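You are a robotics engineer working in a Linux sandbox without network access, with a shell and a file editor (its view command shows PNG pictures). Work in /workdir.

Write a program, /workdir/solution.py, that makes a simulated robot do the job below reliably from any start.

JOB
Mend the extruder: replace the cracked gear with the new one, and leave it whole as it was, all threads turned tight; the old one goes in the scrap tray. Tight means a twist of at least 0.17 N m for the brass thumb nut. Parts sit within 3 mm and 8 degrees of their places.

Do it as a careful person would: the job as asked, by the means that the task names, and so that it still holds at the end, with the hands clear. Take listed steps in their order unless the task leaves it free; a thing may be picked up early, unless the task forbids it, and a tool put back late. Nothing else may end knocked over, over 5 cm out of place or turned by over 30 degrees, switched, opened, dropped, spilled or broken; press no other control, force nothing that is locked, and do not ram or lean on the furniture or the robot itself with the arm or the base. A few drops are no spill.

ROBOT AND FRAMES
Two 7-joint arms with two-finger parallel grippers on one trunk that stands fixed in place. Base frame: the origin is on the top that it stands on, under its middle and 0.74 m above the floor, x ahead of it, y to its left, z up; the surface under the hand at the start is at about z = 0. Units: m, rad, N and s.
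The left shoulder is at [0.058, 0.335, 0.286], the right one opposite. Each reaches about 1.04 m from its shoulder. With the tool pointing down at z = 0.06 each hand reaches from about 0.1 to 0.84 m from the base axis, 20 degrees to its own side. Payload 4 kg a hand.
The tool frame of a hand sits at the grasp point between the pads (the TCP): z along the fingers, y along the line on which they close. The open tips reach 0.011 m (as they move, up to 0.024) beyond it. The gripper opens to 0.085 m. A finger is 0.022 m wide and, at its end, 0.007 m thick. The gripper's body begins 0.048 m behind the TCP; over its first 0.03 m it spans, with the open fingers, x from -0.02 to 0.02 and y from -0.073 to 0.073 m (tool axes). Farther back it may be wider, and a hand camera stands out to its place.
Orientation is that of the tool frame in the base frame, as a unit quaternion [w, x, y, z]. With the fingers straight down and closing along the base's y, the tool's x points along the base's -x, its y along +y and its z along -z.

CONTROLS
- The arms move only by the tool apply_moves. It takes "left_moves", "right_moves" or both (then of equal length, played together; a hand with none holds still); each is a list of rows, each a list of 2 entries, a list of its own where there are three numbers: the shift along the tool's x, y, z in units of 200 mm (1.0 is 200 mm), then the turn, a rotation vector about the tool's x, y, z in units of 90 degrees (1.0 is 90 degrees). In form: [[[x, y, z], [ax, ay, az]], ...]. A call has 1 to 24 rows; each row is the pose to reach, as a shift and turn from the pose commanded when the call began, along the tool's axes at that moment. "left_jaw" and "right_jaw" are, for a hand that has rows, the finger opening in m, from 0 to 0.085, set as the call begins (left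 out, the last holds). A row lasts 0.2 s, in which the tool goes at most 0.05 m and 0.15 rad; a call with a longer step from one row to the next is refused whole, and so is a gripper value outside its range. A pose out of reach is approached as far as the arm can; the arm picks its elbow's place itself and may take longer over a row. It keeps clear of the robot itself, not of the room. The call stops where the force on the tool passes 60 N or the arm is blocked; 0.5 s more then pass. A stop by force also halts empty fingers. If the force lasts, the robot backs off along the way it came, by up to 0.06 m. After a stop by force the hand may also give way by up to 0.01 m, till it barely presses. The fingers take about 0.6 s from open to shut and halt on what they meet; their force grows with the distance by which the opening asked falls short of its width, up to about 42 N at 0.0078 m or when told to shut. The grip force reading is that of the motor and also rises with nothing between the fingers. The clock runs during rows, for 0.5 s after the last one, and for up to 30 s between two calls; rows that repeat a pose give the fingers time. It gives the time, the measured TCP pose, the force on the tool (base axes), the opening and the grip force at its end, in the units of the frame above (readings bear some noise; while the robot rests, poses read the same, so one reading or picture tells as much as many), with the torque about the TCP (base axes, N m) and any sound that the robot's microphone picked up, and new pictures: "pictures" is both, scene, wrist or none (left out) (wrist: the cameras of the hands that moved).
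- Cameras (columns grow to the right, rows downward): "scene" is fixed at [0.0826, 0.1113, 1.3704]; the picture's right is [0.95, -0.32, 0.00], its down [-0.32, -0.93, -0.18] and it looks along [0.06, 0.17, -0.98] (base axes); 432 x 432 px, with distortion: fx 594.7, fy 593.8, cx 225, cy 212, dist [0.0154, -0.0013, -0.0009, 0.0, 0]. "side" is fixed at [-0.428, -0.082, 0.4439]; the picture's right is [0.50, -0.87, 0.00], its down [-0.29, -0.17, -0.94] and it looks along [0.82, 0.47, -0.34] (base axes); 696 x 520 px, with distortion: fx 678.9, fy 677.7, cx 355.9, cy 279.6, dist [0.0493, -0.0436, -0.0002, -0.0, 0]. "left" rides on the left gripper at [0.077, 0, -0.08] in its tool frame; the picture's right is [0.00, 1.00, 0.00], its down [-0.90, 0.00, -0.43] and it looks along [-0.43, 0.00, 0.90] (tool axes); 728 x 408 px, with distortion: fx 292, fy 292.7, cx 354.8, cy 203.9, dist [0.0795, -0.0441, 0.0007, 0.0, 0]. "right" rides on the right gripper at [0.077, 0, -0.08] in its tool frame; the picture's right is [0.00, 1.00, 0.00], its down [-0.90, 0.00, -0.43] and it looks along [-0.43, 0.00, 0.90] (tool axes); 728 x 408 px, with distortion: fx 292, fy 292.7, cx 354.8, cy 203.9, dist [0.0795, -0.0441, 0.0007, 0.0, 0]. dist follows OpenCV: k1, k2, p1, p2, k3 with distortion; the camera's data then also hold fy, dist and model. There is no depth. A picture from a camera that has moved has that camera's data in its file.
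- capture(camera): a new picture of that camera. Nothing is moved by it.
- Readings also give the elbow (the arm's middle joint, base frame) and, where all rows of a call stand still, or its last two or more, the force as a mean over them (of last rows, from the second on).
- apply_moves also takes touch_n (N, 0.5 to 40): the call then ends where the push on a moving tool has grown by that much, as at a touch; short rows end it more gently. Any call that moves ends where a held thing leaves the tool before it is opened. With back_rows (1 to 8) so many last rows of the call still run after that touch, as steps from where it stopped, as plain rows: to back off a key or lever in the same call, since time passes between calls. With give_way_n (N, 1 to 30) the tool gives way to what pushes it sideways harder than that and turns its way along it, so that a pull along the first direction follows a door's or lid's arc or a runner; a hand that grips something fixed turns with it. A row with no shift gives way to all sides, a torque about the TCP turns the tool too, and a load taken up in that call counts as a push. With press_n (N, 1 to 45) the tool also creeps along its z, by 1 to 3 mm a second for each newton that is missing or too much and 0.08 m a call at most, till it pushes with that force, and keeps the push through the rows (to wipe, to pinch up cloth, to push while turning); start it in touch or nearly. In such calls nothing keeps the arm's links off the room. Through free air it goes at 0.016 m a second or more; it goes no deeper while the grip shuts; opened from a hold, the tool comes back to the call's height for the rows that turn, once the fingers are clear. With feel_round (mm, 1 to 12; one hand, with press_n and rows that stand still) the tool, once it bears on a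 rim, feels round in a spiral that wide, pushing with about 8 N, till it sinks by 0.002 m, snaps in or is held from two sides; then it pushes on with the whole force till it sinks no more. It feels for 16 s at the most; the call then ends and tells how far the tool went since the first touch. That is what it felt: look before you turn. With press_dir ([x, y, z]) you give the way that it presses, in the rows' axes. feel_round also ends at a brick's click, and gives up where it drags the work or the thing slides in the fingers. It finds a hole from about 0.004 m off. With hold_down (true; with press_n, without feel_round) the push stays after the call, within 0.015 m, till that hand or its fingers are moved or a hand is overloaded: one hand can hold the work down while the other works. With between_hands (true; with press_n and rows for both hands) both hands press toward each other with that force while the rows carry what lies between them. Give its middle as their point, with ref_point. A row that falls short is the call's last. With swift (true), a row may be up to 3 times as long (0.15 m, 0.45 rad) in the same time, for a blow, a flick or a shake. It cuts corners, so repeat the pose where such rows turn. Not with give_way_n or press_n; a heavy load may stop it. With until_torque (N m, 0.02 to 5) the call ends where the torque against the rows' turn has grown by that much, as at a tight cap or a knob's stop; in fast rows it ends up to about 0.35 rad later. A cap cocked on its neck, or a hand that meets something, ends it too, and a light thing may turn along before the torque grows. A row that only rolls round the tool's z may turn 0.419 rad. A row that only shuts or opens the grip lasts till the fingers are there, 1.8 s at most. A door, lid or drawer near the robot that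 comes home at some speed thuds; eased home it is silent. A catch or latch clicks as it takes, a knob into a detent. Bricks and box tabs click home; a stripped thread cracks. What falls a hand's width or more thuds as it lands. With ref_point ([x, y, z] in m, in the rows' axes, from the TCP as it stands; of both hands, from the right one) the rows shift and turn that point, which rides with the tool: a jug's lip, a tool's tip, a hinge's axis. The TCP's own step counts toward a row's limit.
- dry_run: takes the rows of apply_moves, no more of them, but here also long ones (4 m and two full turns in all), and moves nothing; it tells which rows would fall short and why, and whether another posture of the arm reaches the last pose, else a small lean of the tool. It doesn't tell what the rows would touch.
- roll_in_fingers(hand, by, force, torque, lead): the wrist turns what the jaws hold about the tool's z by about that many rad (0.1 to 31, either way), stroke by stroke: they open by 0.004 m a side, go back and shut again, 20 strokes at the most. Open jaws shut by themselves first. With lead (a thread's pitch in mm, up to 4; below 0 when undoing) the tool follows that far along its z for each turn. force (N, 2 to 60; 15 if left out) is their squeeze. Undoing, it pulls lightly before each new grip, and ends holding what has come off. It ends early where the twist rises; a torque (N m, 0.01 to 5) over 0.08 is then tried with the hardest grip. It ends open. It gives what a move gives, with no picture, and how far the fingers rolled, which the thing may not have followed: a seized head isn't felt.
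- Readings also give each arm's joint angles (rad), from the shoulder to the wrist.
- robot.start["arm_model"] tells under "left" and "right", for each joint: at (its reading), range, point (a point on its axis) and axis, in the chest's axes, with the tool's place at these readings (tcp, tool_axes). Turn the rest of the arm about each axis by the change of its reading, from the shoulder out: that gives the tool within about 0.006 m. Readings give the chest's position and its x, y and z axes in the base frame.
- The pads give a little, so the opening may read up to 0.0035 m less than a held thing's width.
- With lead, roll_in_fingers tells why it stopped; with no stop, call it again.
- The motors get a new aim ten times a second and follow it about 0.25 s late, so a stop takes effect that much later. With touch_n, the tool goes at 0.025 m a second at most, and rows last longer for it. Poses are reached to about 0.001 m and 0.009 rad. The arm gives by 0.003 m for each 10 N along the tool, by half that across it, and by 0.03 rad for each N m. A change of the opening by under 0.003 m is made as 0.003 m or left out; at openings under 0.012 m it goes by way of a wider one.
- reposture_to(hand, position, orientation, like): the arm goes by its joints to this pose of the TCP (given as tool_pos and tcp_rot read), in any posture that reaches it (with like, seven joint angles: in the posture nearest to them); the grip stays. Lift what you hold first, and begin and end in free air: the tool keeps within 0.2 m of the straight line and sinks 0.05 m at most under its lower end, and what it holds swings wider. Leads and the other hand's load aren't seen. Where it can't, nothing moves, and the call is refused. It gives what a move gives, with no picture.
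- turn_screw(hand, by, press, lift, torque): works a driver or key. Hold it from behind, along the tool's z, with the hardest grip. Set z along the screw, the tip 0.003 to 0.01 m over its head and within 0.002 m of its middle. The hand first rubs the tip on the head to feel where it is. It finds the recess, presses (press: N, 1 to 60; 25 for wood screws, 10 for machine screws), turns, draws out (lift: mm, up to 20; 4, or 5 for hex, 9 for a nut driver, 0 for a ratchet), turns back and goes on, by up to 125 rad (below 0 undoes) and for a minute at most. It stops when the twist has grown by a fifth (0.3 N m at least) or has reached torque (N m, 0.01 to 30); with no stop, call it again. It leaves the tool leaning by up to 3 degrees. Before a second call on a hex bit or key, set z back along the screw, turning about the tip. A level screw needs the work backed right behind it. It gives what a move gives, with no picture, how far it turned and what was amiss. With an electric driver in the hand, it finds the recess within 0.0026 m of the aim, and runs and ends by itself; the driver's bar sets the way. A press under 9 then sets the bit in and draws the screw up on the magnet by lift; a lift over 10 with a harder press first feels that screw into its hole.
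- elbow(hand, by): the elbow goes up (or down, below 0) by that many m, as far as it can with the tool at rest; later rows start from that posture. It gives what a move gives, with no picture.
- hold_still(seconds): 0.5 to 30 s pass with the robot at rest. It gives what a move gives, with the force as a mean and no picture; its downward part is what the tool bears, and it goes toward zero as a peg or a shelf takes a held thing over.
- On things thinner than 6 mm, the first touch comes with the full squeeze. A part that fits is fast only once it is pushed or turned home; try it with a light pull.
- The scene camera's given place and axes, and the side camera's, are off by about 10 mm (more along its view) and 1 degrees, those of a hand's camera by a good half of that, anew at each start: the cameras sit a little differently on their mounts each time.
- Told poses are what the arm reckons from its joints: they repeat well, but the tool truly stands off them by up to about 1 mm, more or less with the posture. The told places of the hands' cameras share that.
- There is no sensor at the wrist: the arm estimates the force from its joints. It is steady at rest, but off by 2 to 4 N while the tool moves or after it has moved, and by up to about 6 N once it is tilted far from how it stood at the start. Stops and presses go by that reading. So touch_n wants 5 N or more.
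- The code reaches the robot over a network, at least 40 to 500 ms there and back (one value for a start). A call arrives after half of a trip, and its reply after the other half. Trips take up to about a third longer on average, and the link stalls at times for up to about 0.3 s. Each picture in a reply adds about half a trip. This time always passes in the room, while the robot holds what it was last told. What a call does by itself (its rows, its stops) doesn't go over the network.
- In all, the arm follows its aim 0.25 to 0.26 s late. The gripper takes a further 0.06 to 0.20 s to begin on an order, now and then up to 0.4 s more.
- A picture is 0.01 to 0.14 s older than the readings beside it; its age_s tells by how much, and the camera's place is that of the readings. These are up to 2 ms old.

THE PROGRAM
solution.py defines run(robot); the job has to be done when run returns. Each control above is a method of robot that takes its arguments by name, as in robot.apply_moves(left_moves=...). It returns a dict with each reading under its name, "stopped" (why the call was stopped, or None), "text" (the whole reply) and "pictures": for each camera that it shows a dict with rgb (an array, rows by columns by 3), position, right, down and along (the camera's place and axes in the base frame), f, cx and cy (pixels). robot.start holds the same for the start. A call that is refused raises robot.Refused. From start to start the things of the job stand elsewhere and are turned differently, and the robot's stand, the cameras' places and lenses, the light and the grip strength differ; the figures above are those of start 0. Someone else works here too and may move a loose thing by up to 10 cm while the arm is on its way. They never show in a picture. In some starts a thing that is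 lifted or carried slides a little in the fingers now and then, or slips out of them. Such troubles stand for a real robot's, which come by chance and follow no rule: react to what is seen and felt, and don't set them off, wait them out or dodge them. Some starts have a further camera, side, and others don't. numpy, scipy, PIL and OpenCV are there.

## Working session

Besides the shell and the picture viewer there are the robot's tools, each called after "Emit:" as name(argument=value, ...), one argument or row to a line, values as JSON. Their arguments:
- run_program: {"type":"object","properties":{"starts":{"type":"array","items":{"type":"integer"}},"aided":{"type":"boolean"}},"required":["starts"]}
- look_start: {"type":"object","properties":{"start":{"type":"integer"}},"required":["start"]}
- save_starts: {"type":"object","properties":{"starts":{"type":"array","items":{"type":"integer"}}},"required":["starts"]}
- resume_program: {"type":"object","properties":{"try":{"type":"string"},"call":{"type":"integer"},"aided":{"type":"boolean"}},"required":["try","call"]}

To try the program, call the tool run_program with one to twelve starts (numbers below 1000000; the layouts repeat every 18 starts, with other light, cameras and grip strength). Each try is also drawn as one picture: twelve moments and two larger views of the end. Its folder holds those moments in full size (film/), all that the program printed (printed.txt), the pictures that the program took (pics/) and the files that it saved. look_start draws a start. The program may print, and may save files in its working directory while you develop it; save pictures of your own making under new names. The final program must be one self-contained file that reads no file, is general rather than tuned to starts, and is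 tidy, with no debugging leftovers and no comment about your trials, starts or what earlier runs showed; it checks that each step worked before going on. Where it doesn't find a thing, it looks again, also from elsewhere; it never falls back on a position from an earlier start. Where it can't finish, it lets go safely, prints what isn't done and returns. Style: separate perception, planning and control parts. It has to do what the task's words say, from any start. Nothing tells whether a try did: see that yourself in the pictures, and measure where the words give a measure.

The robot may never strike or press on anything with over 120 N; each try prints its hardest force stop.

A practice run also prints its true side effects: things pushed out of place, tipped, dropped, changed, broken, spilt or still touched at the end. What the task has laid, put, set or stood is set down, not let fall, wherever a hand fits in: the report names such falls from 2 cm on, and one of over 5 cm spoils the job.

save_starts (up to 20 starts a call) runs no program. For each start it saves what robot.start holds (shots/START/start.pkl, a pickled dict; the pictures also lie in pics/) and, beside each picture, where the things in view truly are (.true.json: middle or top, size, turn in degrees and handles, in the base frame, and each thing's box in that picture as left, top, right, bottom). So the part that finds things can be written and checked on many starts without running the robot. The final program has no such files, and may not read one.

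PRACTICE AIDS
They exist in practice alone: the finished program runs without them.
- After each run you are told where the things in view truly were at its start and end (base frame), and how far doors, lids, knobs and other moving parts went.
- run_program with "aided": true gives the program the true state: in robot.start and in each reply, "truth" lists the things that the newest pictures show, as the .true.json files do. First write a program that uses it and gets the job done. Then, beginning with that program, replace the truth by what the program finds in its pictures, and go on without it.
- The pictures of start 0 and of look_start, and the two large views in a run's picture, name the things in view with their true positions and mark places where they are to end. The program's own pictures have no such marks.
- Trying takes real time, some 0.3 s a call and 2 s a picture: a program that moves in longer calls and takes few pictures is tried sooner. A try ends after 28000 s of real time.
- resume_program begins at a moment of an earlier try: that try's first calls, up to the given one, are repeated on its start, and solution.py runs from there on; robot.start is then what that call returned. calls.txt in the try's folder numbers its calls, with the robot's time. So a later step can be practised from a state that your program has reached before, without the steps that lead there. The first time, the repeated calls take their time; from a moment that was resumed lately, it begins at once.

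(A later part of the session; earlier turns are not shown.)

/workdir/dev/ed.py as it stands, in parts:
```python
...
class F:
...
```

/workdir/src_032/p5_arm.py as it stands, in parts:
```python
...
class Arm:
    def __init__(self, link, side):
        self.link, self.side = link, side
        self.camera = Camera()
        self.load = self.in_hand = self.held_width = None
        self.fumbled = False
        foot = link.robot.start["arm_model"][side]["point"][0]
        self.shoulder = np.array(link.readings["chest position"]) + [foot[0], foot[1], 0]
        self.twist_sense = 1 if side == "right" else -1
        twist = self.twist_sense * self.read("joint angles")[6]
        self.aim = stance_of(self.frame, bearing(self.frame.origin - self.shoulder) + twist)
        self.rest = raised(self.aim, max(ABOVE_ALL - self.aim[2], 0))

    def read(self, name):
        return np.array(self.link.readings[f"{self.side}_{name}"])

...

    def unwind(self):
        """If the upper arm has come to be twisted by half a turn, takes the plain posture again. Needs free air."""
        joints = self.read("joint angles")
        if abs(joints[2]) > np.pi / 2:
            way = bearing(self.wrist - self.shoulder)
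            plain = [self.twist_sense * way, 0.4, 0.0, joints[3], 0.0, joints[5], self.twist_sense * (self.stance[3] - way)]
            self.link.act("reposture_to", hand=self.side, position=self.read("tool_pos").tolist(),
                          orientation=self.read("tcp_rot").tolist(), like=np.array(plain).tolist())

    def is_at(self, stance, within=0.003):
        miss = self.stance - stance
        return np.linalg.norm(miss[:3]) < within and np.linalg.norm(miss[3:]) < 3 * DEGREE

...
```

```bash
cd /workdir && cat src/p4_planning.py
```

```text
# =============================================================================
# Planning
#
# A stance is a hand's pose as five numbers: the grasp point's x, y and z, the
# bearing at which the hand's camera stands (yaw), and the lean about the line
# on which the fingers close, positive with the wrist toward the camera.
# =============================================================================

FINGERS_DOWN = np.diag([1.0, -1.0, -1.0])
UPPER_ARM = 0.421
FOREARM = 0.314
HAND_LENGTH = 0.3095
LEANS = np.array([0, 10, -10, 20, -20, 30, -30]) * DEGREE
STEEP_LEANS = np.arange(-60, 46, 5) * DEGREE
TIPPED = 45 * DEGREE
ON_ITS_HEAD = 160 * DEGREE
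HOVER = 0.07
LIFT = 0.04
ABOVE_ALL = 0.34
FINGER_ROOM = 0.011
POST = (((0, 0, 0), (0, 0, 0.04), 0.052), ((0.035, 0, 0.095), (-0.07, 0, 0.095), 0.036),
        ((0, 0, 0.1), (-0.165, 0, 0.7), 0.026))


def tool_axes(stances):
    return Rotation.from_euler("ZY", np.reshape(stances, (-1, 5))[:, 3:]).as_matrix() @ FINGERS_DOWN


def tool_frame(stance):
    return Frame(np.array(stance[:3]), tool_axes(stance)[0])


def stance_of(frame, near_yaw):
    yaw = bearing(frame.axes[:, 1]) + np.pi / 2
    return np.r_[frame.origin, near_yaw + wrap(yaw - near_yaw), np.arcsin(-frame.axes[2, 0])]


def raised(stance, by):
    return stance + [0, 0, by, 0, 0]


def finger_drop(opening, lean):
    """How far the fingertips' lower corner is under the grasp point."""
    return fingertip(opening) * np.cos(lean) + 0.011 * abs(np.sin(lean))


def stance_over(point, aside, height, yaw, lean):
    """The stance that is `aside` from a point toward the camera, and `height` over it; point and yaw may be arrays."""
    point, yaw = np.asarray(point), np.asarray(yaw)
    return np.stack(np.broadcast_arrays(point[..., 0] + aside * np.cos(yaw), point[..., 1] + aside * np.sin(yaw),
                                        point[..., 2] + height, yaw, lean), -1)


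def grip_stance(part, base, yaw, lean):
    """The stance that holds an upright part whose underside's middle is at `base`."""
    aside = (fingertip(part.width) - 0.005) * np.sin(lean)
    return stance_over(base, aside, part.tip_height + finger_drop(part.width, lean), yaw, lean)


def pinch_stance(point, width, floor, yaw, lean):
    """The stance whose pads close on a point with their lower end, as far as the floor lets them."""
    corner = 0.008 * np.clip(lean / (40 * DEGREE), -1, 1) * ramp(point[2] - floor, 0.02, 0.008)
    aside = (fingertip(width) - 0.004) * np.sin(lean) - corner * np.cos(lean)
    return stance_over(point, aside, max(floor + 0.002 - point[2], -0.012) + finger_drop(width, lean), yaw, lean)


def level_lean(in_hand):
    """The lean at which a held part is upright."""
    return np.arctan2(-in_hand.axes[0, 2], -in_hand.axes[2, 2])


def placing_stance(in_hand, base, yaw):
    """The stance that holds a part upright at `base`, given how it lies in the hand."""
    stance = np.array([0, 0, 0, yaw, level_lean(in_hand)])
    stance[:3] = base - tool_axes(stance)[0] @ in_hand.origin
    return stance


def laying_stance(part, in_hand, opening, place, yaw, lean):
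    """The stance with a held part's middle over a place, and the part or else the fingers down on it."""
    frame = tool_frame([0, 0, 0, yaw, lean]).carry(in_hand)
    height = max(-part.lowest(frame), finger_drop(opening, lean))
    return np.r_[place - frame.outward(part.middle) * [1, 1, 0] + height * UP, yaw, lean]


def pointing(part, frame):
    """The bearing along which the fingers are to pass a part, or None if any will do."""
    if np.sin(frame.tilt) > (np.sin(TIPPED) if part.long else 0.2):
        return bearing(frame.axes[:, 2])
    return frame.yaw + np.pi / 2 * (frame.tilt > TIPPED) if part.long else None


def yaw_lead(in_hand, lean):
    """The hand's yaw less that of the part that it holds."""
    return -tool_frame([0, 0, 0, 0, lean]).carry(in_hand).yaw


def between(start, end, step, turn_step):
    """Stances from after `start` up to `end`, no farther apart than the steps."""
    change = np.asarray(end) - start
    count = int(np.ceil(max(np.linalg.norm(change[:3]) / step, np.linalg.norm(change[3:]) / turn_step, 1e-9)))
    return start + np.arange(1, count + 1)[:, None] / count * change


def passes(track, stance):
    miss = track - stance
    return bool(((np.linalg.norm(miss[:, :3], axis=1) < 0.02) & (np.linalg.norm(miss[:, 3:], axis=1) < 0.2)).any())


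def hand_balls(opening):
    """The hand as balls in its own frame: x, y, z, radius."""
    balls = [(0, 0, z, 0.045) for z in np.arange(-0.13, -0.32, -0.036)]
    balls += [(0.081, 0, -0.092, 0.02), (0.052, 0, -0.105, 0.012), (-0.034, 0, -0.093, 0.021), (0, 0, -0.07, 0.024)]
    for side in (-1, 1):
        balls += [(0, side * (opening / 2 + 0.002), fingertip(opening) - 0.01, 0.01),
                  (0, side * (opening / 2 + 0.008), -0.012, 0.014), (0, side * (opening / 2 + 0.016), -0.035, 0.017),
                  (0, side * (0.048 + 0.08 * opening), -0.05 - 0.22 * opening, 0.019), (0.058, side * 0.03, -0.143, 0.022)]
    return np.array(balls)


def finger_balls(opening):
    """The hand as balls, with the fingers' ends in finer detail."""
    ends = [(x * (0.011 - radius), side * (opening / 2 + radius), fingertip(opening) - back, radius)
            for back, radius in ((0.0035, 0.0035), (0.011, 0.004), (0.02, 0.005)) for x in (-1, 0, 1) for side in (-1, 1)]
    balls = hand_balls(opening)
    return np.vstack([balls[balls[:, 2] < 0], ends])


def part_balls(part, in_hand):
    """A held part as balls in the hand's frame."""
    length, width, height = part.size
    radius = height / 2
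    centres = outline(length / 2 - radius, width / 2 - radius, radius, 4 if part.long else 2, 1)[:, :3]
    return np.c_[in_hand.outward(centres), np.full(len(centres), radius)]


def forearm_direction(spans):
    """From the elbow to the wrist, for wrists at these spans from the shoulder, with the elbow up."""
    reach = np.linalg.norm(spans, axis=1)
    dip = np.arccos(np.clip((reach ** 2 + FOREARM ** 2 - UPPER_ARM ** 2) / (2 * reach * FOREARM), -1, 1))
    slope, way = np.arcsin(spans[:, 2] / reach) - dip, np.arctan2(spans[:, 1], spans[:, 0])
    return np.c_[np.cos(slope) * np.cos(way), np.cos(slope) * np.sin(way), np.sin(slope)]


def segment_distance(points, start, end):
    start, along = np.asarray(start, float), np.subtract(end, start)
    share = np.clip((points - start) @ along / (along @ along), 0, 1)
    return np.linalg.norm(points - start - share[..., None] * along, axis=-1)


@dataclass(eq=False)
class Thing:
    """A part and where it is believed to be. It is not `in_the_way` while it is held or lost."""
    part: Part
    frame: Frame
    in_the_way: bool = True

    def distance(self, points):
        local = self.frame.inward(points)
        return np.min([solid.distance(local) for solid in self.part.solids], 0)

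    def hull(self):
        return self.frame.outward(np.vstack([solid.corners for solid in self.part.solids]))

    def footprint(self):
        return self.hull() * [1, 1, 0]

    def box(self, margin):
        length, width, height = self.part.size
        return self.frame.outward(list(itertools.product((-length / 2 - margin, length / 2 + margin),
                                                         (-width / 2 - margin, width / 2 + margin), (0, height))))


class Space:
    """Where there is room: air through which a camera has seen the table or a known thing, and bare places on the table."""
    LOW = np.array([-0.3, -0.6, 0.005])
    SHAPE = (110, 145, 30)
    CELL = 0.01

    def __init__(self):
        self.cells = self.LOW + self.CELL * np.moveaxis(np.indices(self.SHAPE), 0, -1)
        self.air = np.zeros(self.SHAPE, bool)
        self.bare = np.zeros(self.SHAPE[:2], bool)
        self.depth = self.elbow_room = None

    def absorb(self, view, things):
        wood = (view.tone("wood", view.colours) > 0.5).astype(np.uint8) * view.clear
        wood = cv2.morphologyEx(wood, cv2.MORPH_OPEN, np.ones((5, 5), np.uint8))
        self.bare |= view.read(wood, view.project(self.cells[:, :, 0] * [1, 1, 0]), cv2.INTER_NEAREST) > 0
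        for thing in things:
            if thing.part is not LEAFLET:
                view.paint(wood, thing.box(0.008), 1)
            elif view.hand is None:
                view.paint(wood, thing.hull(), 1)
        pixels = view.project(self.cells.reshape(-1, self.SHAPE[2], 3))
        self.air |= view.read(wood * view.clear, pixels, cv2.INTER_NEAREST).reshape(self.SHAPE) > 0
        self.depth = None

    def refresh(self, body):
        """Measures the room at each cell. What is unseen counts as an obstacle if it is of some size and stands."""
        if self.depth is None:
            air = self.air | ndimage.binary_opening(self.bare, np.ones((4, 4)))[:, :, None]
            for start, end, radius in body:
                air |= segment_distance(self.cells, start, end) < radius + 0.03
            blobs, _ = ndimage.label(ndimage.binary_opening(~air, np.ones((3, 3, 3))))
            air = ~np.isin(blobs, np.setdiff1d(blobs[:, :, 0], 0))
            air = np.pad(air, ((0, 0), (0, 0), (0, 8)), constant_values=True)
            self.depth = self.CELL * (ndimage.distance_transform_edt(air) - ndimage.distance_transform_edt(~air))
            self.elbow_room = self.CELL * (ndimage.distance_transform_edt(self.bare) - 0.5)

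    def lookup(self, table, points):
        index = np.moveaxis((points - self.LOW) / self.CELL, -1, 0)
        return ndimage.map_coordinates(table, index[:table.ndim], order=1, mode="nearest")


@dataclass
class Grip:
    """How a hand is to hold a part: one lean, and a yaw at each place where it has to be."""
    side: str
    lean: float
    yaws: list
    cost: float


@dataclass
class Hold:
    """How a hand holds a part: by `stance`, if the part stands at the origin and the hand's yaw is 0.

    `lead` is the hand's yaw less the part's, or None if that is free."""
    side: str
    stance: np.ndarray
    lead: float = None

    @staticmethod
    def plain(side, part, lean, lead=None):
        return Hold(side, grip_stance(part, np.zeros(3), 0.0, lean), lead)

    def at(self, bases, yaws):
        x, y, z, _, lean = self.stance
        sideways = y * np.stack([-np.sin(yaws), np.cos(yaws), 0 * yaws], -1)
        return stance_over(bases + sideways, x, z, yaws, lean)


@dataclass
class Pinch:
    """A way to get at a part that lies anyhow. It is `tight` if a finger may meet something else."""
    side: str
    stance: np.ndarray
    width: float
    cost: float
    tight: bool


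@dataclass
class Stroke:
    """The yaws between which a hand can turn a nut."""
    lean: float
    low: float
    high: float
    pace: float


BARRED = 50.0


def waypoints(start, end):
    """Two stances, then others straight over them, and more strewn round the line between them."""
    heights = {start[2], end[2], max(start[2], end[2]) + 0.03, 0.13, 0.18, 0.26, ABOVE_ALL, 0.39}
    over = [(*foot[:2], z, *angles) for foot in (start, end) for z in heights if z >= foot[2]
            for angles in (start[3:], end[3:])]
    count, draw = 400, np.random.default_rng(0).uniform
    strewn = start + np.clip(draw(-0.2, 1.2, (count, 3)), 0, 1)[:, [0, 0, 0, 1, 2]] * (end - start)
    strewn[:, :2] += draw(-1, 1, (count, 2)) * np.linspace(0.03, 0.33, count)[:, None]
    strewn[:, 2] += draw(0, 1, count) ** 2 * (0.4 - strewn[:, 2])
    return np.vstack([start, end, over, strewn])


class Roadmap:
    """Straight legs between waypoints, from the first to the second. Legs are examined only as they look promising."""

    def __init__(self, points, toll):
        tolls = toll(points)
        self.points, tolls, self.toll = points[tolls < BARRED], tolls[tolls < BARRED], toll
        change = self.points[:, None] - self.points
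        self.lengths = 0.02 + np.hypot(0.8 * np.linalg.norm(change[..., :3], axis=2), 0.08 * np.linalg.norm(change[..., 3:], axis=2))
        self.costs = 1.15 * self.lengths + 3 * np.maximum(tolls, tolls[:, None])
        self.examined = np.eye(len(tolls), dtype=bool)
        self.shunned = []

    def shun(self, stance):
        self.shunned.append(stance)
        self.examined = np.isinf(self.costs)

    def examine(self, legs):
        tracks = [between(self.points[a], self.points[b], 0.02, 0.2) for a, b in legs]
        stances = np.vstack(tracks)
        tolls = self.toll(stances)
        for stance in self.shunned:
            tolls += np.exp(-(((stances - stance) / [0.06, 0.06, 0.06, 0.4, 0.4]) ** 2).sum(1))
        for (a, b), toll in zip(legs, np.split(tolls, np.cumsum([len(track) for track in tracks]))):
            cost = self.lengths[a, b] + 3 * toll.max() + 0.3 * toll.sum() if toll.max() < BARRED else np.inf
            self.costs[a, b], self.examined[a, b] = cost, True

    def best(self):
        """The corners of the best way, or None."""
        for _ in range(150):
            behind, before = dijkstra(self.costs, indices=0, return_predecessors=True)
            if np.isinf(behind[1]):
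                break
            way = [1]
            while way[0]:
                way.insert(0, before[way[0]])
            if self.examined[way[:-1], way[1:]].all():
                return list(self.points[way[1:]])
            through = np.where(self.examined, np.inf, behind[:, None] + self.costs + dijkstra(self.costs.T, indices=1))
            self.examine(np.column_stack(np.unravel_index(np.argpartition(through.ravel(), 150)[:150], through.shape)))
        return None


class Planner:
    def __init__(self, shoulders):
        self.shoulders = shoulders
        self.space = Space()
        self.things = []
        self.limbs = {side: [] for side in shoulders}
        self.body = list(POST) + [(shoulder * [1, 1, 0], shoulder + 0.02 * UP, 0.047) for shoulder in shoulders.values()]

    def facing(self, side, point):
        return bearing(np.asarray(point)[:3] - self.shoulders[side])

    def yaws(self, side, point, step=15 * DEGREE):
        return self.facing(side, point) + np.arange(-np.pi, np.pi + 1e-6, step)

    def strain(self, side, stances, balls, ignore=()):
        """For each stance how near it is to each limit: 0 with room to spare, 1 at the limit.

        The limits are the robot's own body, reach, the wrist's twist, known things and unseen space."""
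        self.space.refresh(self.body)
        shape, stances = np.shape(stances)[:-1], np.reshape(stances, (-1, 5))
        axes = tool_axes(stances)
        wrist = stances[:, :3] - HAND_LENGTH * axes[:, :, 2]
        span = wrist - self.shoulders[side]
        forearm = forearm_direction(span)
        links = [wrist - back * forearm for back in (0.06, 0.13, 0.22, FOREARM)]
        links.append(0.7 * links[-1] + 0.3 * self.shoulders[side])
        points = np.concatenate([stances[:, None, :3] + np.einsum("mij,nj->mni", axes, balls[:, :3]), np.stack(links, 1)], 1)
        radii = np.r_[balls[:, 3], np.full(len(links), 0.045)]

        def gap(distances):
            return (np.min(distances, 0) - radii).min(1) if len(distances) else np.ones(len(stances))

        others = [limb for other, limbs in self.limbs.items() if other != side for limb in limbs]
        body = gap([segment_distance(points, start, end) - radius for start, end, radius in self.body + others])
        things = gap([thing.distance(points) for thing in self.things if thing.in_the_way and thing not in ignore])
        unseen = gap([self.space.lookup(self.space.depth, points)])
        reach = np.linalg.norm(span, axis=1)
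        bend = np.arccos(np.clip((forearm * axes[:, :, 2]).sum(1), -1, 1)) / DEGREE
        way = np.arctan2(span[:, 1], span[:, 0])
        elbow_ahead = np.hypot(*span[:, :2].T) - FOREARM * np.hypot(*forearm[:, :2].T)
        twist = np.abs(stances[:, 3] - way) / DEGREE
        joints = np.max([(reach - 0.66) / 0.055, (0.32 - reach) / 0.055, (bend - 104) / 10, (25 - bend) / 15,
                         (0.14 - elbow_ahead) / 0.11, (np.abs(way) / DEGREE - 120) / 25], 0)
        terms = [(0.034 - body) / 0.024, joints, (twist - 140) / 40, (0.02 - things) / 0.018, (0.035 - unseen) / 0.025]
        return np.maximum(np.stack(terms, -1), 0).reshape(*shape, -1)

    def cost(self, side, stances, balls, ignore=(), strict=False):
        """The robot's own limits bar a stance; if `strict`, so do the others."""
        strain = self.strain(side, stances, balls, ignore)
        barred = (strain[..., :5 if strict else 3] > 1).any(-1)
        return (np.minimum(strain, 1) ** 2 + 5 * np.clip(strain - 1, 0, 2)).sum(-1) + BARRED * barred

    def visit_cost(self, side, stances, width, ignore, strict=False):
        """What it costs to come down to stances from above, with the fingers open round something so wide."""
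        balls = hand_balls(width + FINGER_ROOM)
        return np.max([self.cost(side, raised(stances, lift), balls, ignore, strict) for lift in (0, HOVER)], 0)

    def yaws_along(self, side, point, way):
        """The yaws that go along a bearing, one way round or the other; all yaws if it is None."""
        middle = self.facing(side, point)
        return self.yaws(side, point) if way is None else middle + wrap(way + np.array([0, np.pi]) - middle)

    def grips(self, part, places, sides=("left", "right"), leans=LEANS):
        """The grips that serve at all places, best first. A place is a frame and the things to ignore there."""
        grips = []
        for side, lean, flip in itertools.product(sides, leans, (0, 1) if part.long else (0,)):
            yaws, total = [], 2.5 * abs(lean) + 4 * lean ** 2
            for frame, ignore in places:
                options = self.yaws_along(side, frame.origin, pointing(part, frame))
                options = options[[flip]] if part.long else options
                costs = self.visit_cost(side, grip_stance(part, frame.origin, options, lean), part.width, ignore)
                costs = costs + 0.03 * np.abs(options - (yaws[-1] if yaws else self.facing(side, frame.origin)))
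                yaws.append(options[costs.argmin()])
                total += costs.min()
            if total < BARRED:
                grips.append(Grip(side, lean, yaws, total))
        return sorted(grips, key=lambda grip: grip.cost)

    def approaches(self, thing, side, stances, width, failed):
        """Yields as pinches those stances at a thing that the arm can take; they cost more if like a `failed` one."""
        balls = finger_balls(width and width + FINGER_ROOM)
        tight = self.strain(side, stances, balls, [thing])[:, 3] > 1.05
        costs = np.max([self.cost(side, raised(stances, lift), balls, [thing]) for lift in (0, HOVER)], 0)
        for stance, cost, squeezed in zip(stances, costs, tight):
            again = sum(passes(stance[None], other) for other in failed)
            if cost < BARRED:
                yield Pinch(side, stance, width, cost + stance[4] ** 2 + 2 * again + 4 * squeezed, squeezed)

    def pinches(self, thing, failed, bound_for=None):
        """The ways to take a part that lies anyhow, best first.

        The best can lay it in the thing that it is `bound_for`, or else turn it farthest toward upright."""
        part, frame = thing.part, thing.frame
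        points, width = part.flanks if frame.tilt > TIPPED else part.handles
        goal = part.rests[1] if frame.tilt > ON_ITS_HEAD else max(frame.tilt - np.pi / 2, 20 * DEGREE)
        found = []
        for side, point in itertools.product(self.shoulders, points):
            place = frame.outward(point)
            yaws = self.yaws_along(side, place, pointing(part, frame))
            stances = np.vstack([pinch_stance(place, width, max(part.lowest(frame), 0), yaws, lean) for lean in STEEP_LEANS])
            for pinch in self.approaches(thing, side, stances, width, failed):
                if bound_for:
                    pinch.cost += min(self.delivery(Hold.plain(side, part, pinch.stance[4]), width, bound_for)[1], 4)
                else:
                    level = level_lean(tool_frame(pinch.stance).relate(frame))
                    tilt = abs(level - np.clip(level, STEEP_LEANS[0], STEEP_LEANS[-1]))
                    pinch.cost += 4 * max(tilt - goal, 0) + 20 * np.abs(point[:2]).sum() - 100 * place[2]
                found.append(pinch)
        return sorted(found, key=lambda pinch: pinch.cost)

    def delivery(self, hold, width, tray, yaw_now=None):
        """The best yaw at which a hold lays its part in a tray, and what that costs."""
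        floor = tray.frame.origin + TRAY_FLOOR * UP
        yaws = self.yaws(hold.side, floor)
        costs = self.visit_cost(hold.side, hold.at(floor, yaws), width, [tray])
        costs += 0.1 * np.abs(yaws - (yaws.mean() if yaw_now is None else yaw_now))
        return yaws[costs.argmin()], costs.min()

    def drags(self, thing, failed):
        """The ways to set the shut fingers on a part on the table, best first, and the shift that gives it most room."""
        part, frame, footprint = thing.part, thing.frame, thing.footprint()
        height = max(frame.outward(solid.corners)[:, 2].max() for solid in part.solids)
        top = np.r_[frame.outward(part.solids[0].corners.mean(0))[:2], height]

        def room_along(shift):
            rooms = [self.room(thing, footprint + share * shift) for share in (0.3, 1)]
            return sum(room.min() + room.mean() for room in rooms)

        found = []
        for side in self.shoulders:
            stances = np.vstack([pinch_stance(top, 0, height, self.yaws(side, top), lean) for lean in LEANS])
            found += self.approaches(thing, side, stances, 0, failed)
        return sorted(found, key=lambda pinch: pinch.cost), max(ring(0.04, 0, 16)[:, :3], key=room_along)

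    def room(self, thing, points):
        """How far points on the table are from all that is not bare table or this thing."""
        self.space.refresh(self.body)
        others = [other.distance(points) - 0.008 for other in self.things if other.in_the_way and other is not thing]
        return np.min([self.space.lookup(self.space.elbow_room, points), *others], 0)

    def vacant(self, points):
        """Which points lie neither in unseen space nor in the extruder's body."""
        self.space.refresh(self.body)
        gaps = [EXTRUDER_BODY.distance(thing.frame.inward(points)) for thing in self.things if thing.part is EXTRUDER]
        return np.min([self.space.lookup(self.space.depth, points), *gaps], 0) > 0

    def strokes(self, side, base, ignore):
        """The ways to turn a nut whose underside is at `base`, fastest first."""
        balls, strokes = hand_balls(NUT.width + FINGER_ROOM), []
        for lean in np.arange(-30, 31, 5) * DEGREE:
            yaws = self.yaws(side, base, 4 * DEGREE)
            stances = grip_stance(NUT, base, yaws, lean)
            strain = np.maximum(self.strain(side, stances, balls, ignore), self.strain(side, raised(stances, 0.03), balls, ignore))
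            for limits, doubt in ((5, 1), (3, 10)):
                runs, count = ndimage.label((strain[:, :limits] <= 1).all(1))
                for run in range(1, count + 1):
                    inside = np.flatnonzero(runs == run)
                    while len(inside) > (36 if abs(lean) > DEGREE else 50):
                        inside = inside[1:] if strain[inside[0]].sum() > strain[inside[-1]].sum() else inside[:-1]
                    width = yaws[inside[-1]] - yaws[inside[0]]
                    if width > 35 * DEGREE:
                        pace = (2.5 / width + (2.9 if abs(lean) > DEGREE else 1.0)) * (1 + abs(lean)) * doubt
                        strokes.append(Stroke(lean, yaws[inside[0]], yaws[inside[-1]], pace))
        return sorted(strokes, key=lambda stroke: stroke.pace)

    def parking(self, thing, holds, near, yaw_now, shun=()):
        """The best place on the table for a thing that all the holds reach, and the first hold's yaw there; or None."""
        part = thing.part
        length, width, _ = part.size
        steps = np.arange(-0.44, 0.45, 0.02)
        bases = lattice(near[0] + steps, near[1] + steps, 0).reshape(-1, 3)
        for place in shun:
            bases = bases[np.linalg.norm(bases - place * [1, 1, 0], axis=1) > 0.05]
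        self.space.refresh(self.body)
        remoteness = (4 * np.linalg.norm(bases - near * [1, 1, 0], axis=1)
                      + 0.6 * ramp(self.space.lookup(self.space.depth, bases), 0.16, 0.05))
        best, least = None, BARRED
        turns = [0.0] if holds[0].lead is None else np.arange(0, FULL_TURN, 15 * DEGREE)
        for yaw in turns:
            cores = bases[:, None] + np.linspace(-1, 1, 3)[:, None] * (length - width) / 2 * heading(yaw)
            room = self.room(thing, cores).min(1) - width / 2
            costs = remoteness + 2.5 * ramp(room, 0.06, 0.012) ** 3
            chosen = np.flatnonzero(room > 0.012)
            chosen = chosen[np.argsort(costs[chosen])[:400 // len(turns) + 150]]
            if not len(chosen):
                continue
            places, costs, first = bases[chosen], costs[chosen], None
            for hold in holds:
                middle = np.array([[self.facing(hold.side, place)] for place in places])
                yaws = middle + (np.arange(-165, 166, 15) * DEGREE if hold.lead is None else wrap(yaw + hold.lead - middle))
                visits = self.visit_cost(hold.side, hold.at(places[:, None], yaws), width, [thing], True)
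                if first is None:
                    visits = visits + 0.12 * np.abs(yaws - yaw_now)
                    first = yaws[np.arange(len(yaws)), visits.argmin(1)]
                costs = costs + visits.min(1)
            if costs.min() < least:
                best, least = (Frame.upright(places[costs.argmin()], yaw), first[costs.argmin()]), costs.min()
        return best

    def vantages(self, side, target, height, balls, ahead=0.015, leans=LEANS):
        """Stances about `height` over a target that lies `ahead` on the camera's side, and their costs, best first."""
        options = itertools.product(leans, (-0.02, 0, 0.04), (-0.05, 0, 0.05), self.yaws(side, target),
                                    (height, height + 0.06, max(height, ABOVE_ALL - target[2])))
        lean, more, aside, yaw, over = np.array(list(options)).T
        behind = ahead + more - over * np.tan(lean)
        stances = np.c_[target[0] - behind * np.cos(yaw) - aside * np.sin(yaw),
                        target[1] - behind * np.sin(yaw) + aside * np.cos(yaw), target[2] + over, yaw, lean]
        costs = (self.cost(side, stances, balls, strict=True) + 6 * (np.abs(more) + np.abs(aside)) + 2 * np.abs(lean)
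                 + 2 * (over > height) + 15 * (over - height))
        order = [k for k in np.argsort(costs) if costs[k] < BARRED]
        return stances[order], costs[order]

    def roadmap(self, side, start, end, balls, laden):
        """The ways from one stance to another. They may be as strained as their ends are only close to these."""
        ends = np.array([start, end])
        at_ends = self.strain(side, ends, balls)

        def toll(stances):
            strain = self.strain(side, stances, balls)
            gaps = np.linalg.norm(stances[:, None, :3] - ends[:, :3], axis=2)
            granted = (at_ends + 0.02 - 6 * np.maximum(gaps - 0.03, 0)[:, :, None]).max(1)
            collides = (strain > np.maximum(granted + 0.25, 1))[:, 3:].any(1)
            excess = np.maximum(strain - np.maximum(granted, 0.4), 0) @ [1, 1, 1, 3, 2]
            return excess + BARRED * collides + 0.6 * laden * np.maximum(stances[:, 2] - 0.13, 0)

        return Roadmap(waypoints(start, end), toll)
```

```bash
cd /workdir/dev && cat ed.py && python - <<'E'
from ed import F
f=F(5)
s=open('/workdir/src/p5_arm.py').read()
a=s.index('    def unwind(self):'); b=s.index('    def is_at(')
s=s[:a]+s[b:]
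s=s.replace('''        self.twist_sense = 1 if side == "right" else -1
        twist = self.twist_sense * self.read("joint angles")[6]
''','''        twist = (1 if side == "right" else -1) * self.read("joint angles")[6]
''')
open('/workdir/src/p5_arm.py','w').write(s)
E
grep -n twist_sense ../src/*; cat shim.py; cat t27.py; time python t27.py 2 7 12
```

```text
def sub(s,old,new):
    assert s.count(old)==1,(s.count(old),old); return s.replace(old,new)
def span(s,a,b,new):
    i=s.index(a); j=s.index(b,i) if b else len(s); return s[:i]+new+s[j:]
import glob
class F:
    def __init__(f,k): f.p=glob.glob('/workdir/src/p%s_*.py'%k)[0] if isinstance(k,int) else k; f.s=open(f.p).read()
    def sub(f,a,b): f.s=sub(f.s,a,b); open(f.p,'w').write(f.s); return f
    def span(f,a,b,c): f.s=span(f.s,a,b,c); open(f.p,'w').write(f.s); return f


# ---- dev shim ----
import pickle as _pickle, time as _time, sys as _sys, traceback as _tb
np.set_printoptions(precision=4, suppress=True, linewidth=200)
_S = dict(n=0, truth=[], pics=0, t0=_time.time())
import builtins as _bi
_LOG = open('log.txt', 'w', buffering=1)
def _log(*a):
    _bi.print(*a, file=_LOG)
    if str(a[0]).strip().split(' ')[0] in ('TROUBLE', 'SAMPLE', 'real', 'INJECT', 'REFUSED', 'VERDICT') and 'no way there' not in str(a): _bi.print(('(%d) ' % _S['n'] + ' '.join(map(str, a)).strip())[:150])
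def print(*a):
    _bi.print(*a, file=_LOG)
    if not str(a[0]).startswith('Done'): _bi.print(*a)
def _note_truth(r):
    if r.get('truth') or r.get('pictures'): _S['truth'] = r.get('truth') or []
def _where():
    f = _sys._getframe(2); names = []
    while f and len(names) < 9:
        if f.f_code.co_name not in ('<lambda>', 'run', '_run', 'inner', '<module>', 'move', 'act', 'take_route', 'picture', '_look2', '_tno2', '_fs2', 'first_shortfall', 'first_miss', '_mv2', '_rec2'): names.append(f.f_code.co_name)
        if f.f_code.co_name == 'run': break
        f = f.f_back
    return '<'.join(names[:3])
def _swing(r, h, R):
    sh = np.array([0.06, 0.33 if h == 'left' else -0.33, 0.286]); w = np.array(r[h + '_tool_pos']) - HAND_LENGTH * R[:, 2]
    return (np.array(r[h + '_elbow']) - sh) @ heading(bearing(w - sh) + np.pi / 2)
class _Robot:
    def __init__(s, r): s._r = r; s.start = r.start; s.Refused = r.Refused; _note_truth(r.start)
    def __getattr__(s, name):
        fn = getattr(s._r, name)
        def call(**k):
            try: r = fn(**k)
            except s.Refused as e:
                _log('REFUSED', name, e, _where()); raise
            _S['n'] += 1; _note_truth(r)
            if name == 'capture':
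                _S['pics'] += 1; _S['pic'] = r
                _log('#%d capture %s %s' % (_S['n'], k['camera'], _where()))
            elif name == 'dry_run':
                if 'every row' not in r['text']: _log('#%d dry %s | %s' % (_S['n'], _where(), r['text'][:230].replace('\n', ' ')))
            else:
                h = k.get('hand') or ('left' if 'left_moves' in k else 'right')
                rows = k.get(h + '_moves', []); o = {a: b for a, b in k.items() if not a.endswith('_moves') and a != 'press_dir'}
                q = r[h + '_tcp_rot']; R = Rotation.from_quat(np.roll(q, -1)).as_matrix(); st = stance_of(Frame(np.array(r[h + '_tool_pos']), R), 0)
                snd = [l for l in r['text'].split('\n') if 'sound' in l or 'heard' in l or 'sank' in l]
                _log('#%d t%.1f %s %s n%d %s p%s y%.1f l%.1f o%.4f g%.0f F%s q7 %.2f e%.2f %s %s' % (_S['n'], r['t'], h[0] if name == 'apply_moves' else name, _where(), len(rows), o or '', st[:3], st[3] / DEGREE, st[4] / DEGREE, r[h + '_opening'], r[h + '_gripper_force'], r[h + '_force'], r[h + '_joint angles'][6], _swing(r, h, R), ('STOP ' + r['stopped'].replace('stopped in ', '').replace(' (right hand)', '').split(';')[0].replace('the force on the tool changed by as much as was asked', 'touch')[:150]) if r['stopped'] else '', snd or ''))
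            return r
        return call
_NAMES = {'thumb nut': 'brass thumb nut', 'new gear': 'gear', 'extruder': 'idler bridge'}
def _err(part, frame):
    names = ['gear', 'cracked gear'] if part is GEAR else [_NAMES.get(part.name, part.name)]
    c = frame.outward([0, 0, part.size[2] / 2 if part is not EXTRUDER else 0.055])
    ts = [t for t in _S['truth'] if t['name'] in names and 'centre' in t]
    if not ts: return ''
    t = min(ts, key=lambda t: np.linalg.norm(c - t['centre']))
    return 'ERR %s yaw %.1f (true tilt %s)' % (((c - t['centre']) * 1000).round(1), wrap(frame.yaw - t['yaw'] * DEGREE, part.period or 1e-9) / DEGREE, t.get('tilt'))
_look = Arm.look
def _look2(self):
    v = _look(self); v.n, v.truth = _S['n'], _S['pic'].get('truth')
    _pickle.dump(dict(picture=_S['pic']['pictures'][self.side], truth=_S['pic'].get('truth'), hand=(v.hand.origin, v.hand.axes), opening=self.opening, mount=self.camera.mount.copy(), wood=self.camera.wood, calibrated=self.camera.calibrated,
                      in_hand=(self.in_hand.origin, self.in_hand.axes) if self.load else None, load=self.load.part.name if self.load else None), open('v%03d.pkl' % _S['n'], 'wb'))
    return v
Arm.look = _look2
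_search, _locate, _lih, _calibrate, _fit = search, locate, locate_in_hand, Calibration.finish, fit
def search(view, part, centre, reach, *a, **k):
    r = _search(view, part, centre, reach, *a, **k); _log('   search', part.name, 'reach', reach, 'score %.2f' % r.score, r.frame.origin, _err(part, r.frame) if view.hand is None or part is TRAY else ''); return r
def locate(view, part, *a, **k):
    r = _locate(view, part, *a, **k); _log('   locate', part.name, *(('%.2f' % r.score, r.frame.origin, _err(part, r.frame)) if r else ('NONE',))); return r
def locate_in_hand(view, part, in_hand):
    r = _lih(view, part, in_hand); ch = in_hand.relate(r.frame)
    _log('   in hand', part.name, '%.2f' % r.score, 'change', (ch.origin * 1000).round(1), 'tilt %.1f' % (ch.tilt / DEGREE), _err(part, view.hand.carry(r.frame))); return r
def _cal2(self):
    r = _calibrate(self); _log('   calibrate', r, len(self.views), (self.camera.mount * 1000).round(1), *((self.frame.origin, self.frame.yaw / DEGREE, _err(self.part, self.frame), np.round([share_on_edges(v, self.part, self.frame, e, 1.2) for v, e in self.edges.items()], 2)) if self.frame else ('NONE',))); return r
Calibration.finish = _cal2
def fit(view, part, frame, *a, **k):
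    r = _fit(view, part, frame, *a, **k)
    if _sys._getframe(1).f_code.co_name in ('take_measured', 'sits_at'): _log('   ' + _sys._getframe(1).f_code.co_name, part.name, '%.2f' % r.score, 'moved', ((r.frame.origin - frame.origin) * 1000).round(1), 'in hand', (view.hand.inward(r.frame.origin) * 1000).round(1), _err(part, r.frame))
    return r
_still = stillness
def stillness(before, after, base):
    r = _still(before, after, base)
    ys = [[t['yaw'] for t in v.truth or [] if 'nut' in t['name'] and level_distance(base, t['centre']) < 0.01] for v in (before, after)]
    _log('   still %.2f' % r, before.n, after.n, 'true', *ys); return r
_fs = Winder.try_out
def _fs2(self):
    r = _fs(self); s = self.stroke; _log('   stroke lean %.0f from %.0f to %.0f' % (s.lean / DEGREE, s.low / DEGREE, s.high / DEGREE)); return r
Winder.try_out = _fs2
_fp = find_posture
def find_posture(views, part, centres, odds):
    r = _fp(views, part, centres, odds)
    _log('   posture', part.name, '%.2f' % r.score, [v.n for v in views], r.frame.outward(part.middle), 'tilt %.0f' % (r.frame.tilt / DEGREE), 'low %.1f' % (1000 * part.lowest(r.frame)), _err(part, r.frame))
    _S.setdefault('post', []).append('%.2f/t%.0f/z%.0f' % (r.score, r.frame.tilt / DEGREE, 1000 * part.lowest(r.frame)))
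    _pickle.dump(dict(views=[v.n for v in views], part=part.name, centres=centres), open('q%03d.pkl' % _S['n'], 'wb')); return r
_ti = Trouble.__init__
def _ti2(self, *a):
    Exception.__init__(self, *a); _log('   TROUBLE', type(self).__name__, *a)
Trouble.__init__ = _ti2
import gzip as _gzip, io as _io
_PARTS = {p.name: p for p in (NUT, GEAR, NEW_GEAR, OLD_GEAR, BRIDGE, EXTRUDER, TRAY, LEAFLET)}
_CLASSES = (Repair, Link, Arm, Planner, Space, Camera, View, Thing, Frame, Stroke, Grip, Winder)
def _freeze(o, seen):
    if isinstance(o, Part): return ('part', o.name)
    if isinstance(o, _CLASSES):
        if id(o) in seen: return ('ref', id(o))
        seen.add(id(o)); d = {k: v for k, v in o.__dict__.items() if k not in ('robot', 'readings', 'cells')}
        if isinstance(o, Space): d.update(depth=None, elbow_room=None)
        return ('obj', type(o).__name__, id(o), {k: _freeze(v, seen) for k, v in d.items()})
    if isinstance(o, list): return ('list', [_freeze(v, seen) for v in o])
    if isinstance(o, dict): return ('dict', {k: _freeze(v, seen) for k, v in o.items()})
    return ('raw', o)
def _thaw(f, made):
    if f[0] == 'part': return _PARTS[f[1]]
    if f[0] == 'ref': return made[f[1]]
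    if f[0] == 'obj':
        cls = globals()[f[1]]; o = made[f[2]] = cls() if cls is Space else object.__new__(cls)
        for k, v in f[3].items(): o.__dict__[k] = _thaw(v, made)
        return o
    if f[0] == 'list': return [_thaw(v, made) for v in f[1]]
    if f[0] == 'dict': return {k: _thaw(v, made) for k, v in f[1].items()}
    return f[1]
RESUME = None
_steps, _init = Repair.steps, Repair.__init__
def _init2(self, robot):
    if not RESUME: return _init(self, robot)
    f = _pickle.load(_gzip.open('/workdir/runs/%s/state%d.gz' % RESUME)); robot.start.setdefault('arm_model', {s: dict(point=[[0.06, y, -0.128]]) for s, y in (('left', .33), ('right', -.33))})
    _init(self, robot); made = {f[2]: self}
    for k, v in f[3].items(): self.__dict__[k] = _thaw(v, made)
    self.link.robot, self.link.readings = robot, robot.start
def _steps2(self):
    def wrapped(k, step):
        def inner():
            if RESUME and k < RESUME[1]: return
            _log('=== step %d begins after call %d' % (k, _S['n']))
            if k: _pickle.dump(_freeze(self, set()), _gzip.open('state%d.gz' % k, 'wb', compresslevel=1))
            try: step()
            except Trouble: raise
            except Exception:
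                _log('SAMPLE CRASH'); print(_tb.format_exc()); raise
        return inner
    return [(name, wrapped(k, step)) for k, (name, step) in enumerate(_steps(self))]
Repair.steps, Repair.__init__ = _steps2, _init2
_run = run
def run(robot):
    try: _run(_Robot(robot))
    finally: _log('real %.0f s, cpu %.0f s, calls %d, pictures %d' % (_time.time() - _S['t0'], _time.process_time(), _S['n'], _S['pics']))
_tno = Repair.take_nut_off
def _tno2(self, index):
    if index == 0:
        _pickle.dump(dict(air=np.packbits(self.planner.space.air), bare=self.planner.space.bare, things=[(t.part.name, t.frame.origin, t.frame.yaw, t.in_the_way) for t in self.planner.things], mount=self.overhead.mount), open('space.pkl', 'wb'))
    return _tno(self, index)
Repair.take_nut_off = _tno2

_rec = Workbench.recover
def _rec2(self, thing, seat=None):
    n = _S['n']; _S['post'] = []
    try:
        r = _rec(self, thing, seat); _log('VERDICT recovered', thing.part.name, 'from', n, 'on seat' if r else '', *_S['post']); return r
    except Trouble:
        _log('VERDICT LOST', thing.part.name, 'from', n, *_S['post']); raise
Workbench.recover = _rec2
from mod import *
from t23 import leaflet_pts
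import os
def rebuilt(run):
    R=thaw(run,1)
    ns=sorted(int(os.path.basename(p)[1:-4]) for p in glob.glob('/workdir/runs/%s/v*.pkl'%run))
    n1=int([l for l in open('/workdir/runs/%s/%s'%(run,'log.txt' if os.path.exists('/workdir/runs/%s/log.txt'%run) else 'printed.txt')) if l.startswith('=== step 1')][0].split()[-1])
    views=[]
    for n in ns:
        if n<=n1:
            v,d=saved(run,n); v.camera=R.worker.camera; views.append(v)
    old=R.planner.things
    R.map_surroundings(views[-7:]); R.planner.things+=[R.new_gear,R.tray]; R.remap()
    for v in views[-7:]: R.planner.space.absorb(v,R.standing())
    R.planner.things+=R.nuts+[R.bridge,R.old_gear]
    for t in R.planner.things: t.in_the_way=True
    for k,x in enumerate(STUD_X): R.nuts[k].frame=R.seat(x,NUT_TIGHT)
    R.bridge.frame=R.seat(0,PLATE_TOP); R.old_gear.frame=R.seat(SHAFT_X,GEAR_SEAT)
    return R
def runs():
    done={}
    for p in sorted(glob.glob('/workdir/runs/*/state1.gz'),reverse=True):
        run=p.split('/')[3]; done.setdefault(int(run.split('start')[1])%18,run)
    return [done[k] for k in sorted(done)]
def mapim(P,k=0):
    P.space.refresh(P.body)
    im=np.zeros(Space.SHAPE[:2]+(3,),np.uint8); im[P.space.depth[:,:,15]>0]=(120,120,120); im[P.space.bare]=(80,120,160); im[P.space.bare&(P.space.depth[:,:,15]>0.0)]=(120,170,220)
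    im=cv2.resize(im[::-1,::-1],None,fx=3,fy=3,interpolation=cv2.INTER_NEAREST)
    for t in P.things:
        c=(t.footprint()-Space.LOW)/0.01; pts=np.c_[(Space.SHAPE[1]-c[:,1]-.5)*3,(Space.SHAPE[0]-c[:,0]-.5)*3].astype(np.int32)
        cv2.polylines(im,[cv2.convexHull(pts)],True,(0,0,255) if t.part in (NUT,BRIDGE) else (255,0,0),1)
    return im
if __name__=='__main__':
  ims=[]
  for run in runs():
    i=int(run.split('start')[1])
    if len(sys.argv)>1 and str(i) not in sys.argv[1:]: continue
    t0=time.time(); R=rebuilt(run); P=R.unhindered(); out=[run]
    L=[t for t in P.things if t.part is LEAFLET]
    if L and i%18 not in (2,7): l=leaflet_pts(i)[1].relate(L[0].frame); out.append('leaf %s %.1f'%((l.origin[:2]*1000).round(),l.yaw/DEGREE))
    else: out.append('leaf %d'%len(L))
    for k in (0,1):
        berth=R.bridge_berth()
        s=P.strokes(R.worker.side,R.nuts[k].frame.origin,R.assembly())[0]; out.append('| lean %.0f w %.0f pace %.1f'%(s.lean/DEGREE,(s.high-s.low)/DEGREE,s.pace))
        f=P.parking(R.nuts[k],[Hold.plain(R.worker.side,NUT,s.lean)],R.extruder.frame.origin,(s.low+s.high)/2,berth)
        out.append('park %.2f'%level_distance(f[0].origin,R.nuts[k].frame.origin) if f else 'NOPARK')
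        if f: R.nuts[k].frame=f[0]
    g=R.bridge_grips()[0]; b=R.bridge_berth(); out.append('| bridge lean %.0f cost %.1f berth %s'%(g.lean/DEGREE,g.cost,'%.2f'%level_distance(b[1],R.extruder.frame.origin) if b else None))
    if b: R.bridge.frame=Frame.upright(b[1],bearing(b[2]-b[0]))
    print(*out,'%.0fs'%(time.time()-t0),flush=True); im=mapim(P); cv2.putText(im,run,(5,15),0,0.5,(0,255,0)); ims.append(im)
  sheet(ims,4)
024_start2 leaf 1 | lean 0 w 196 pace 1.7 park 0.10 | lean 0 w 96 pace 2.5 park 0.14 | bridge lean 0 cost 0.0 berth 0.13 5s
real	0m5.392s
user	0m5.384s
sys	0m0.220s
```

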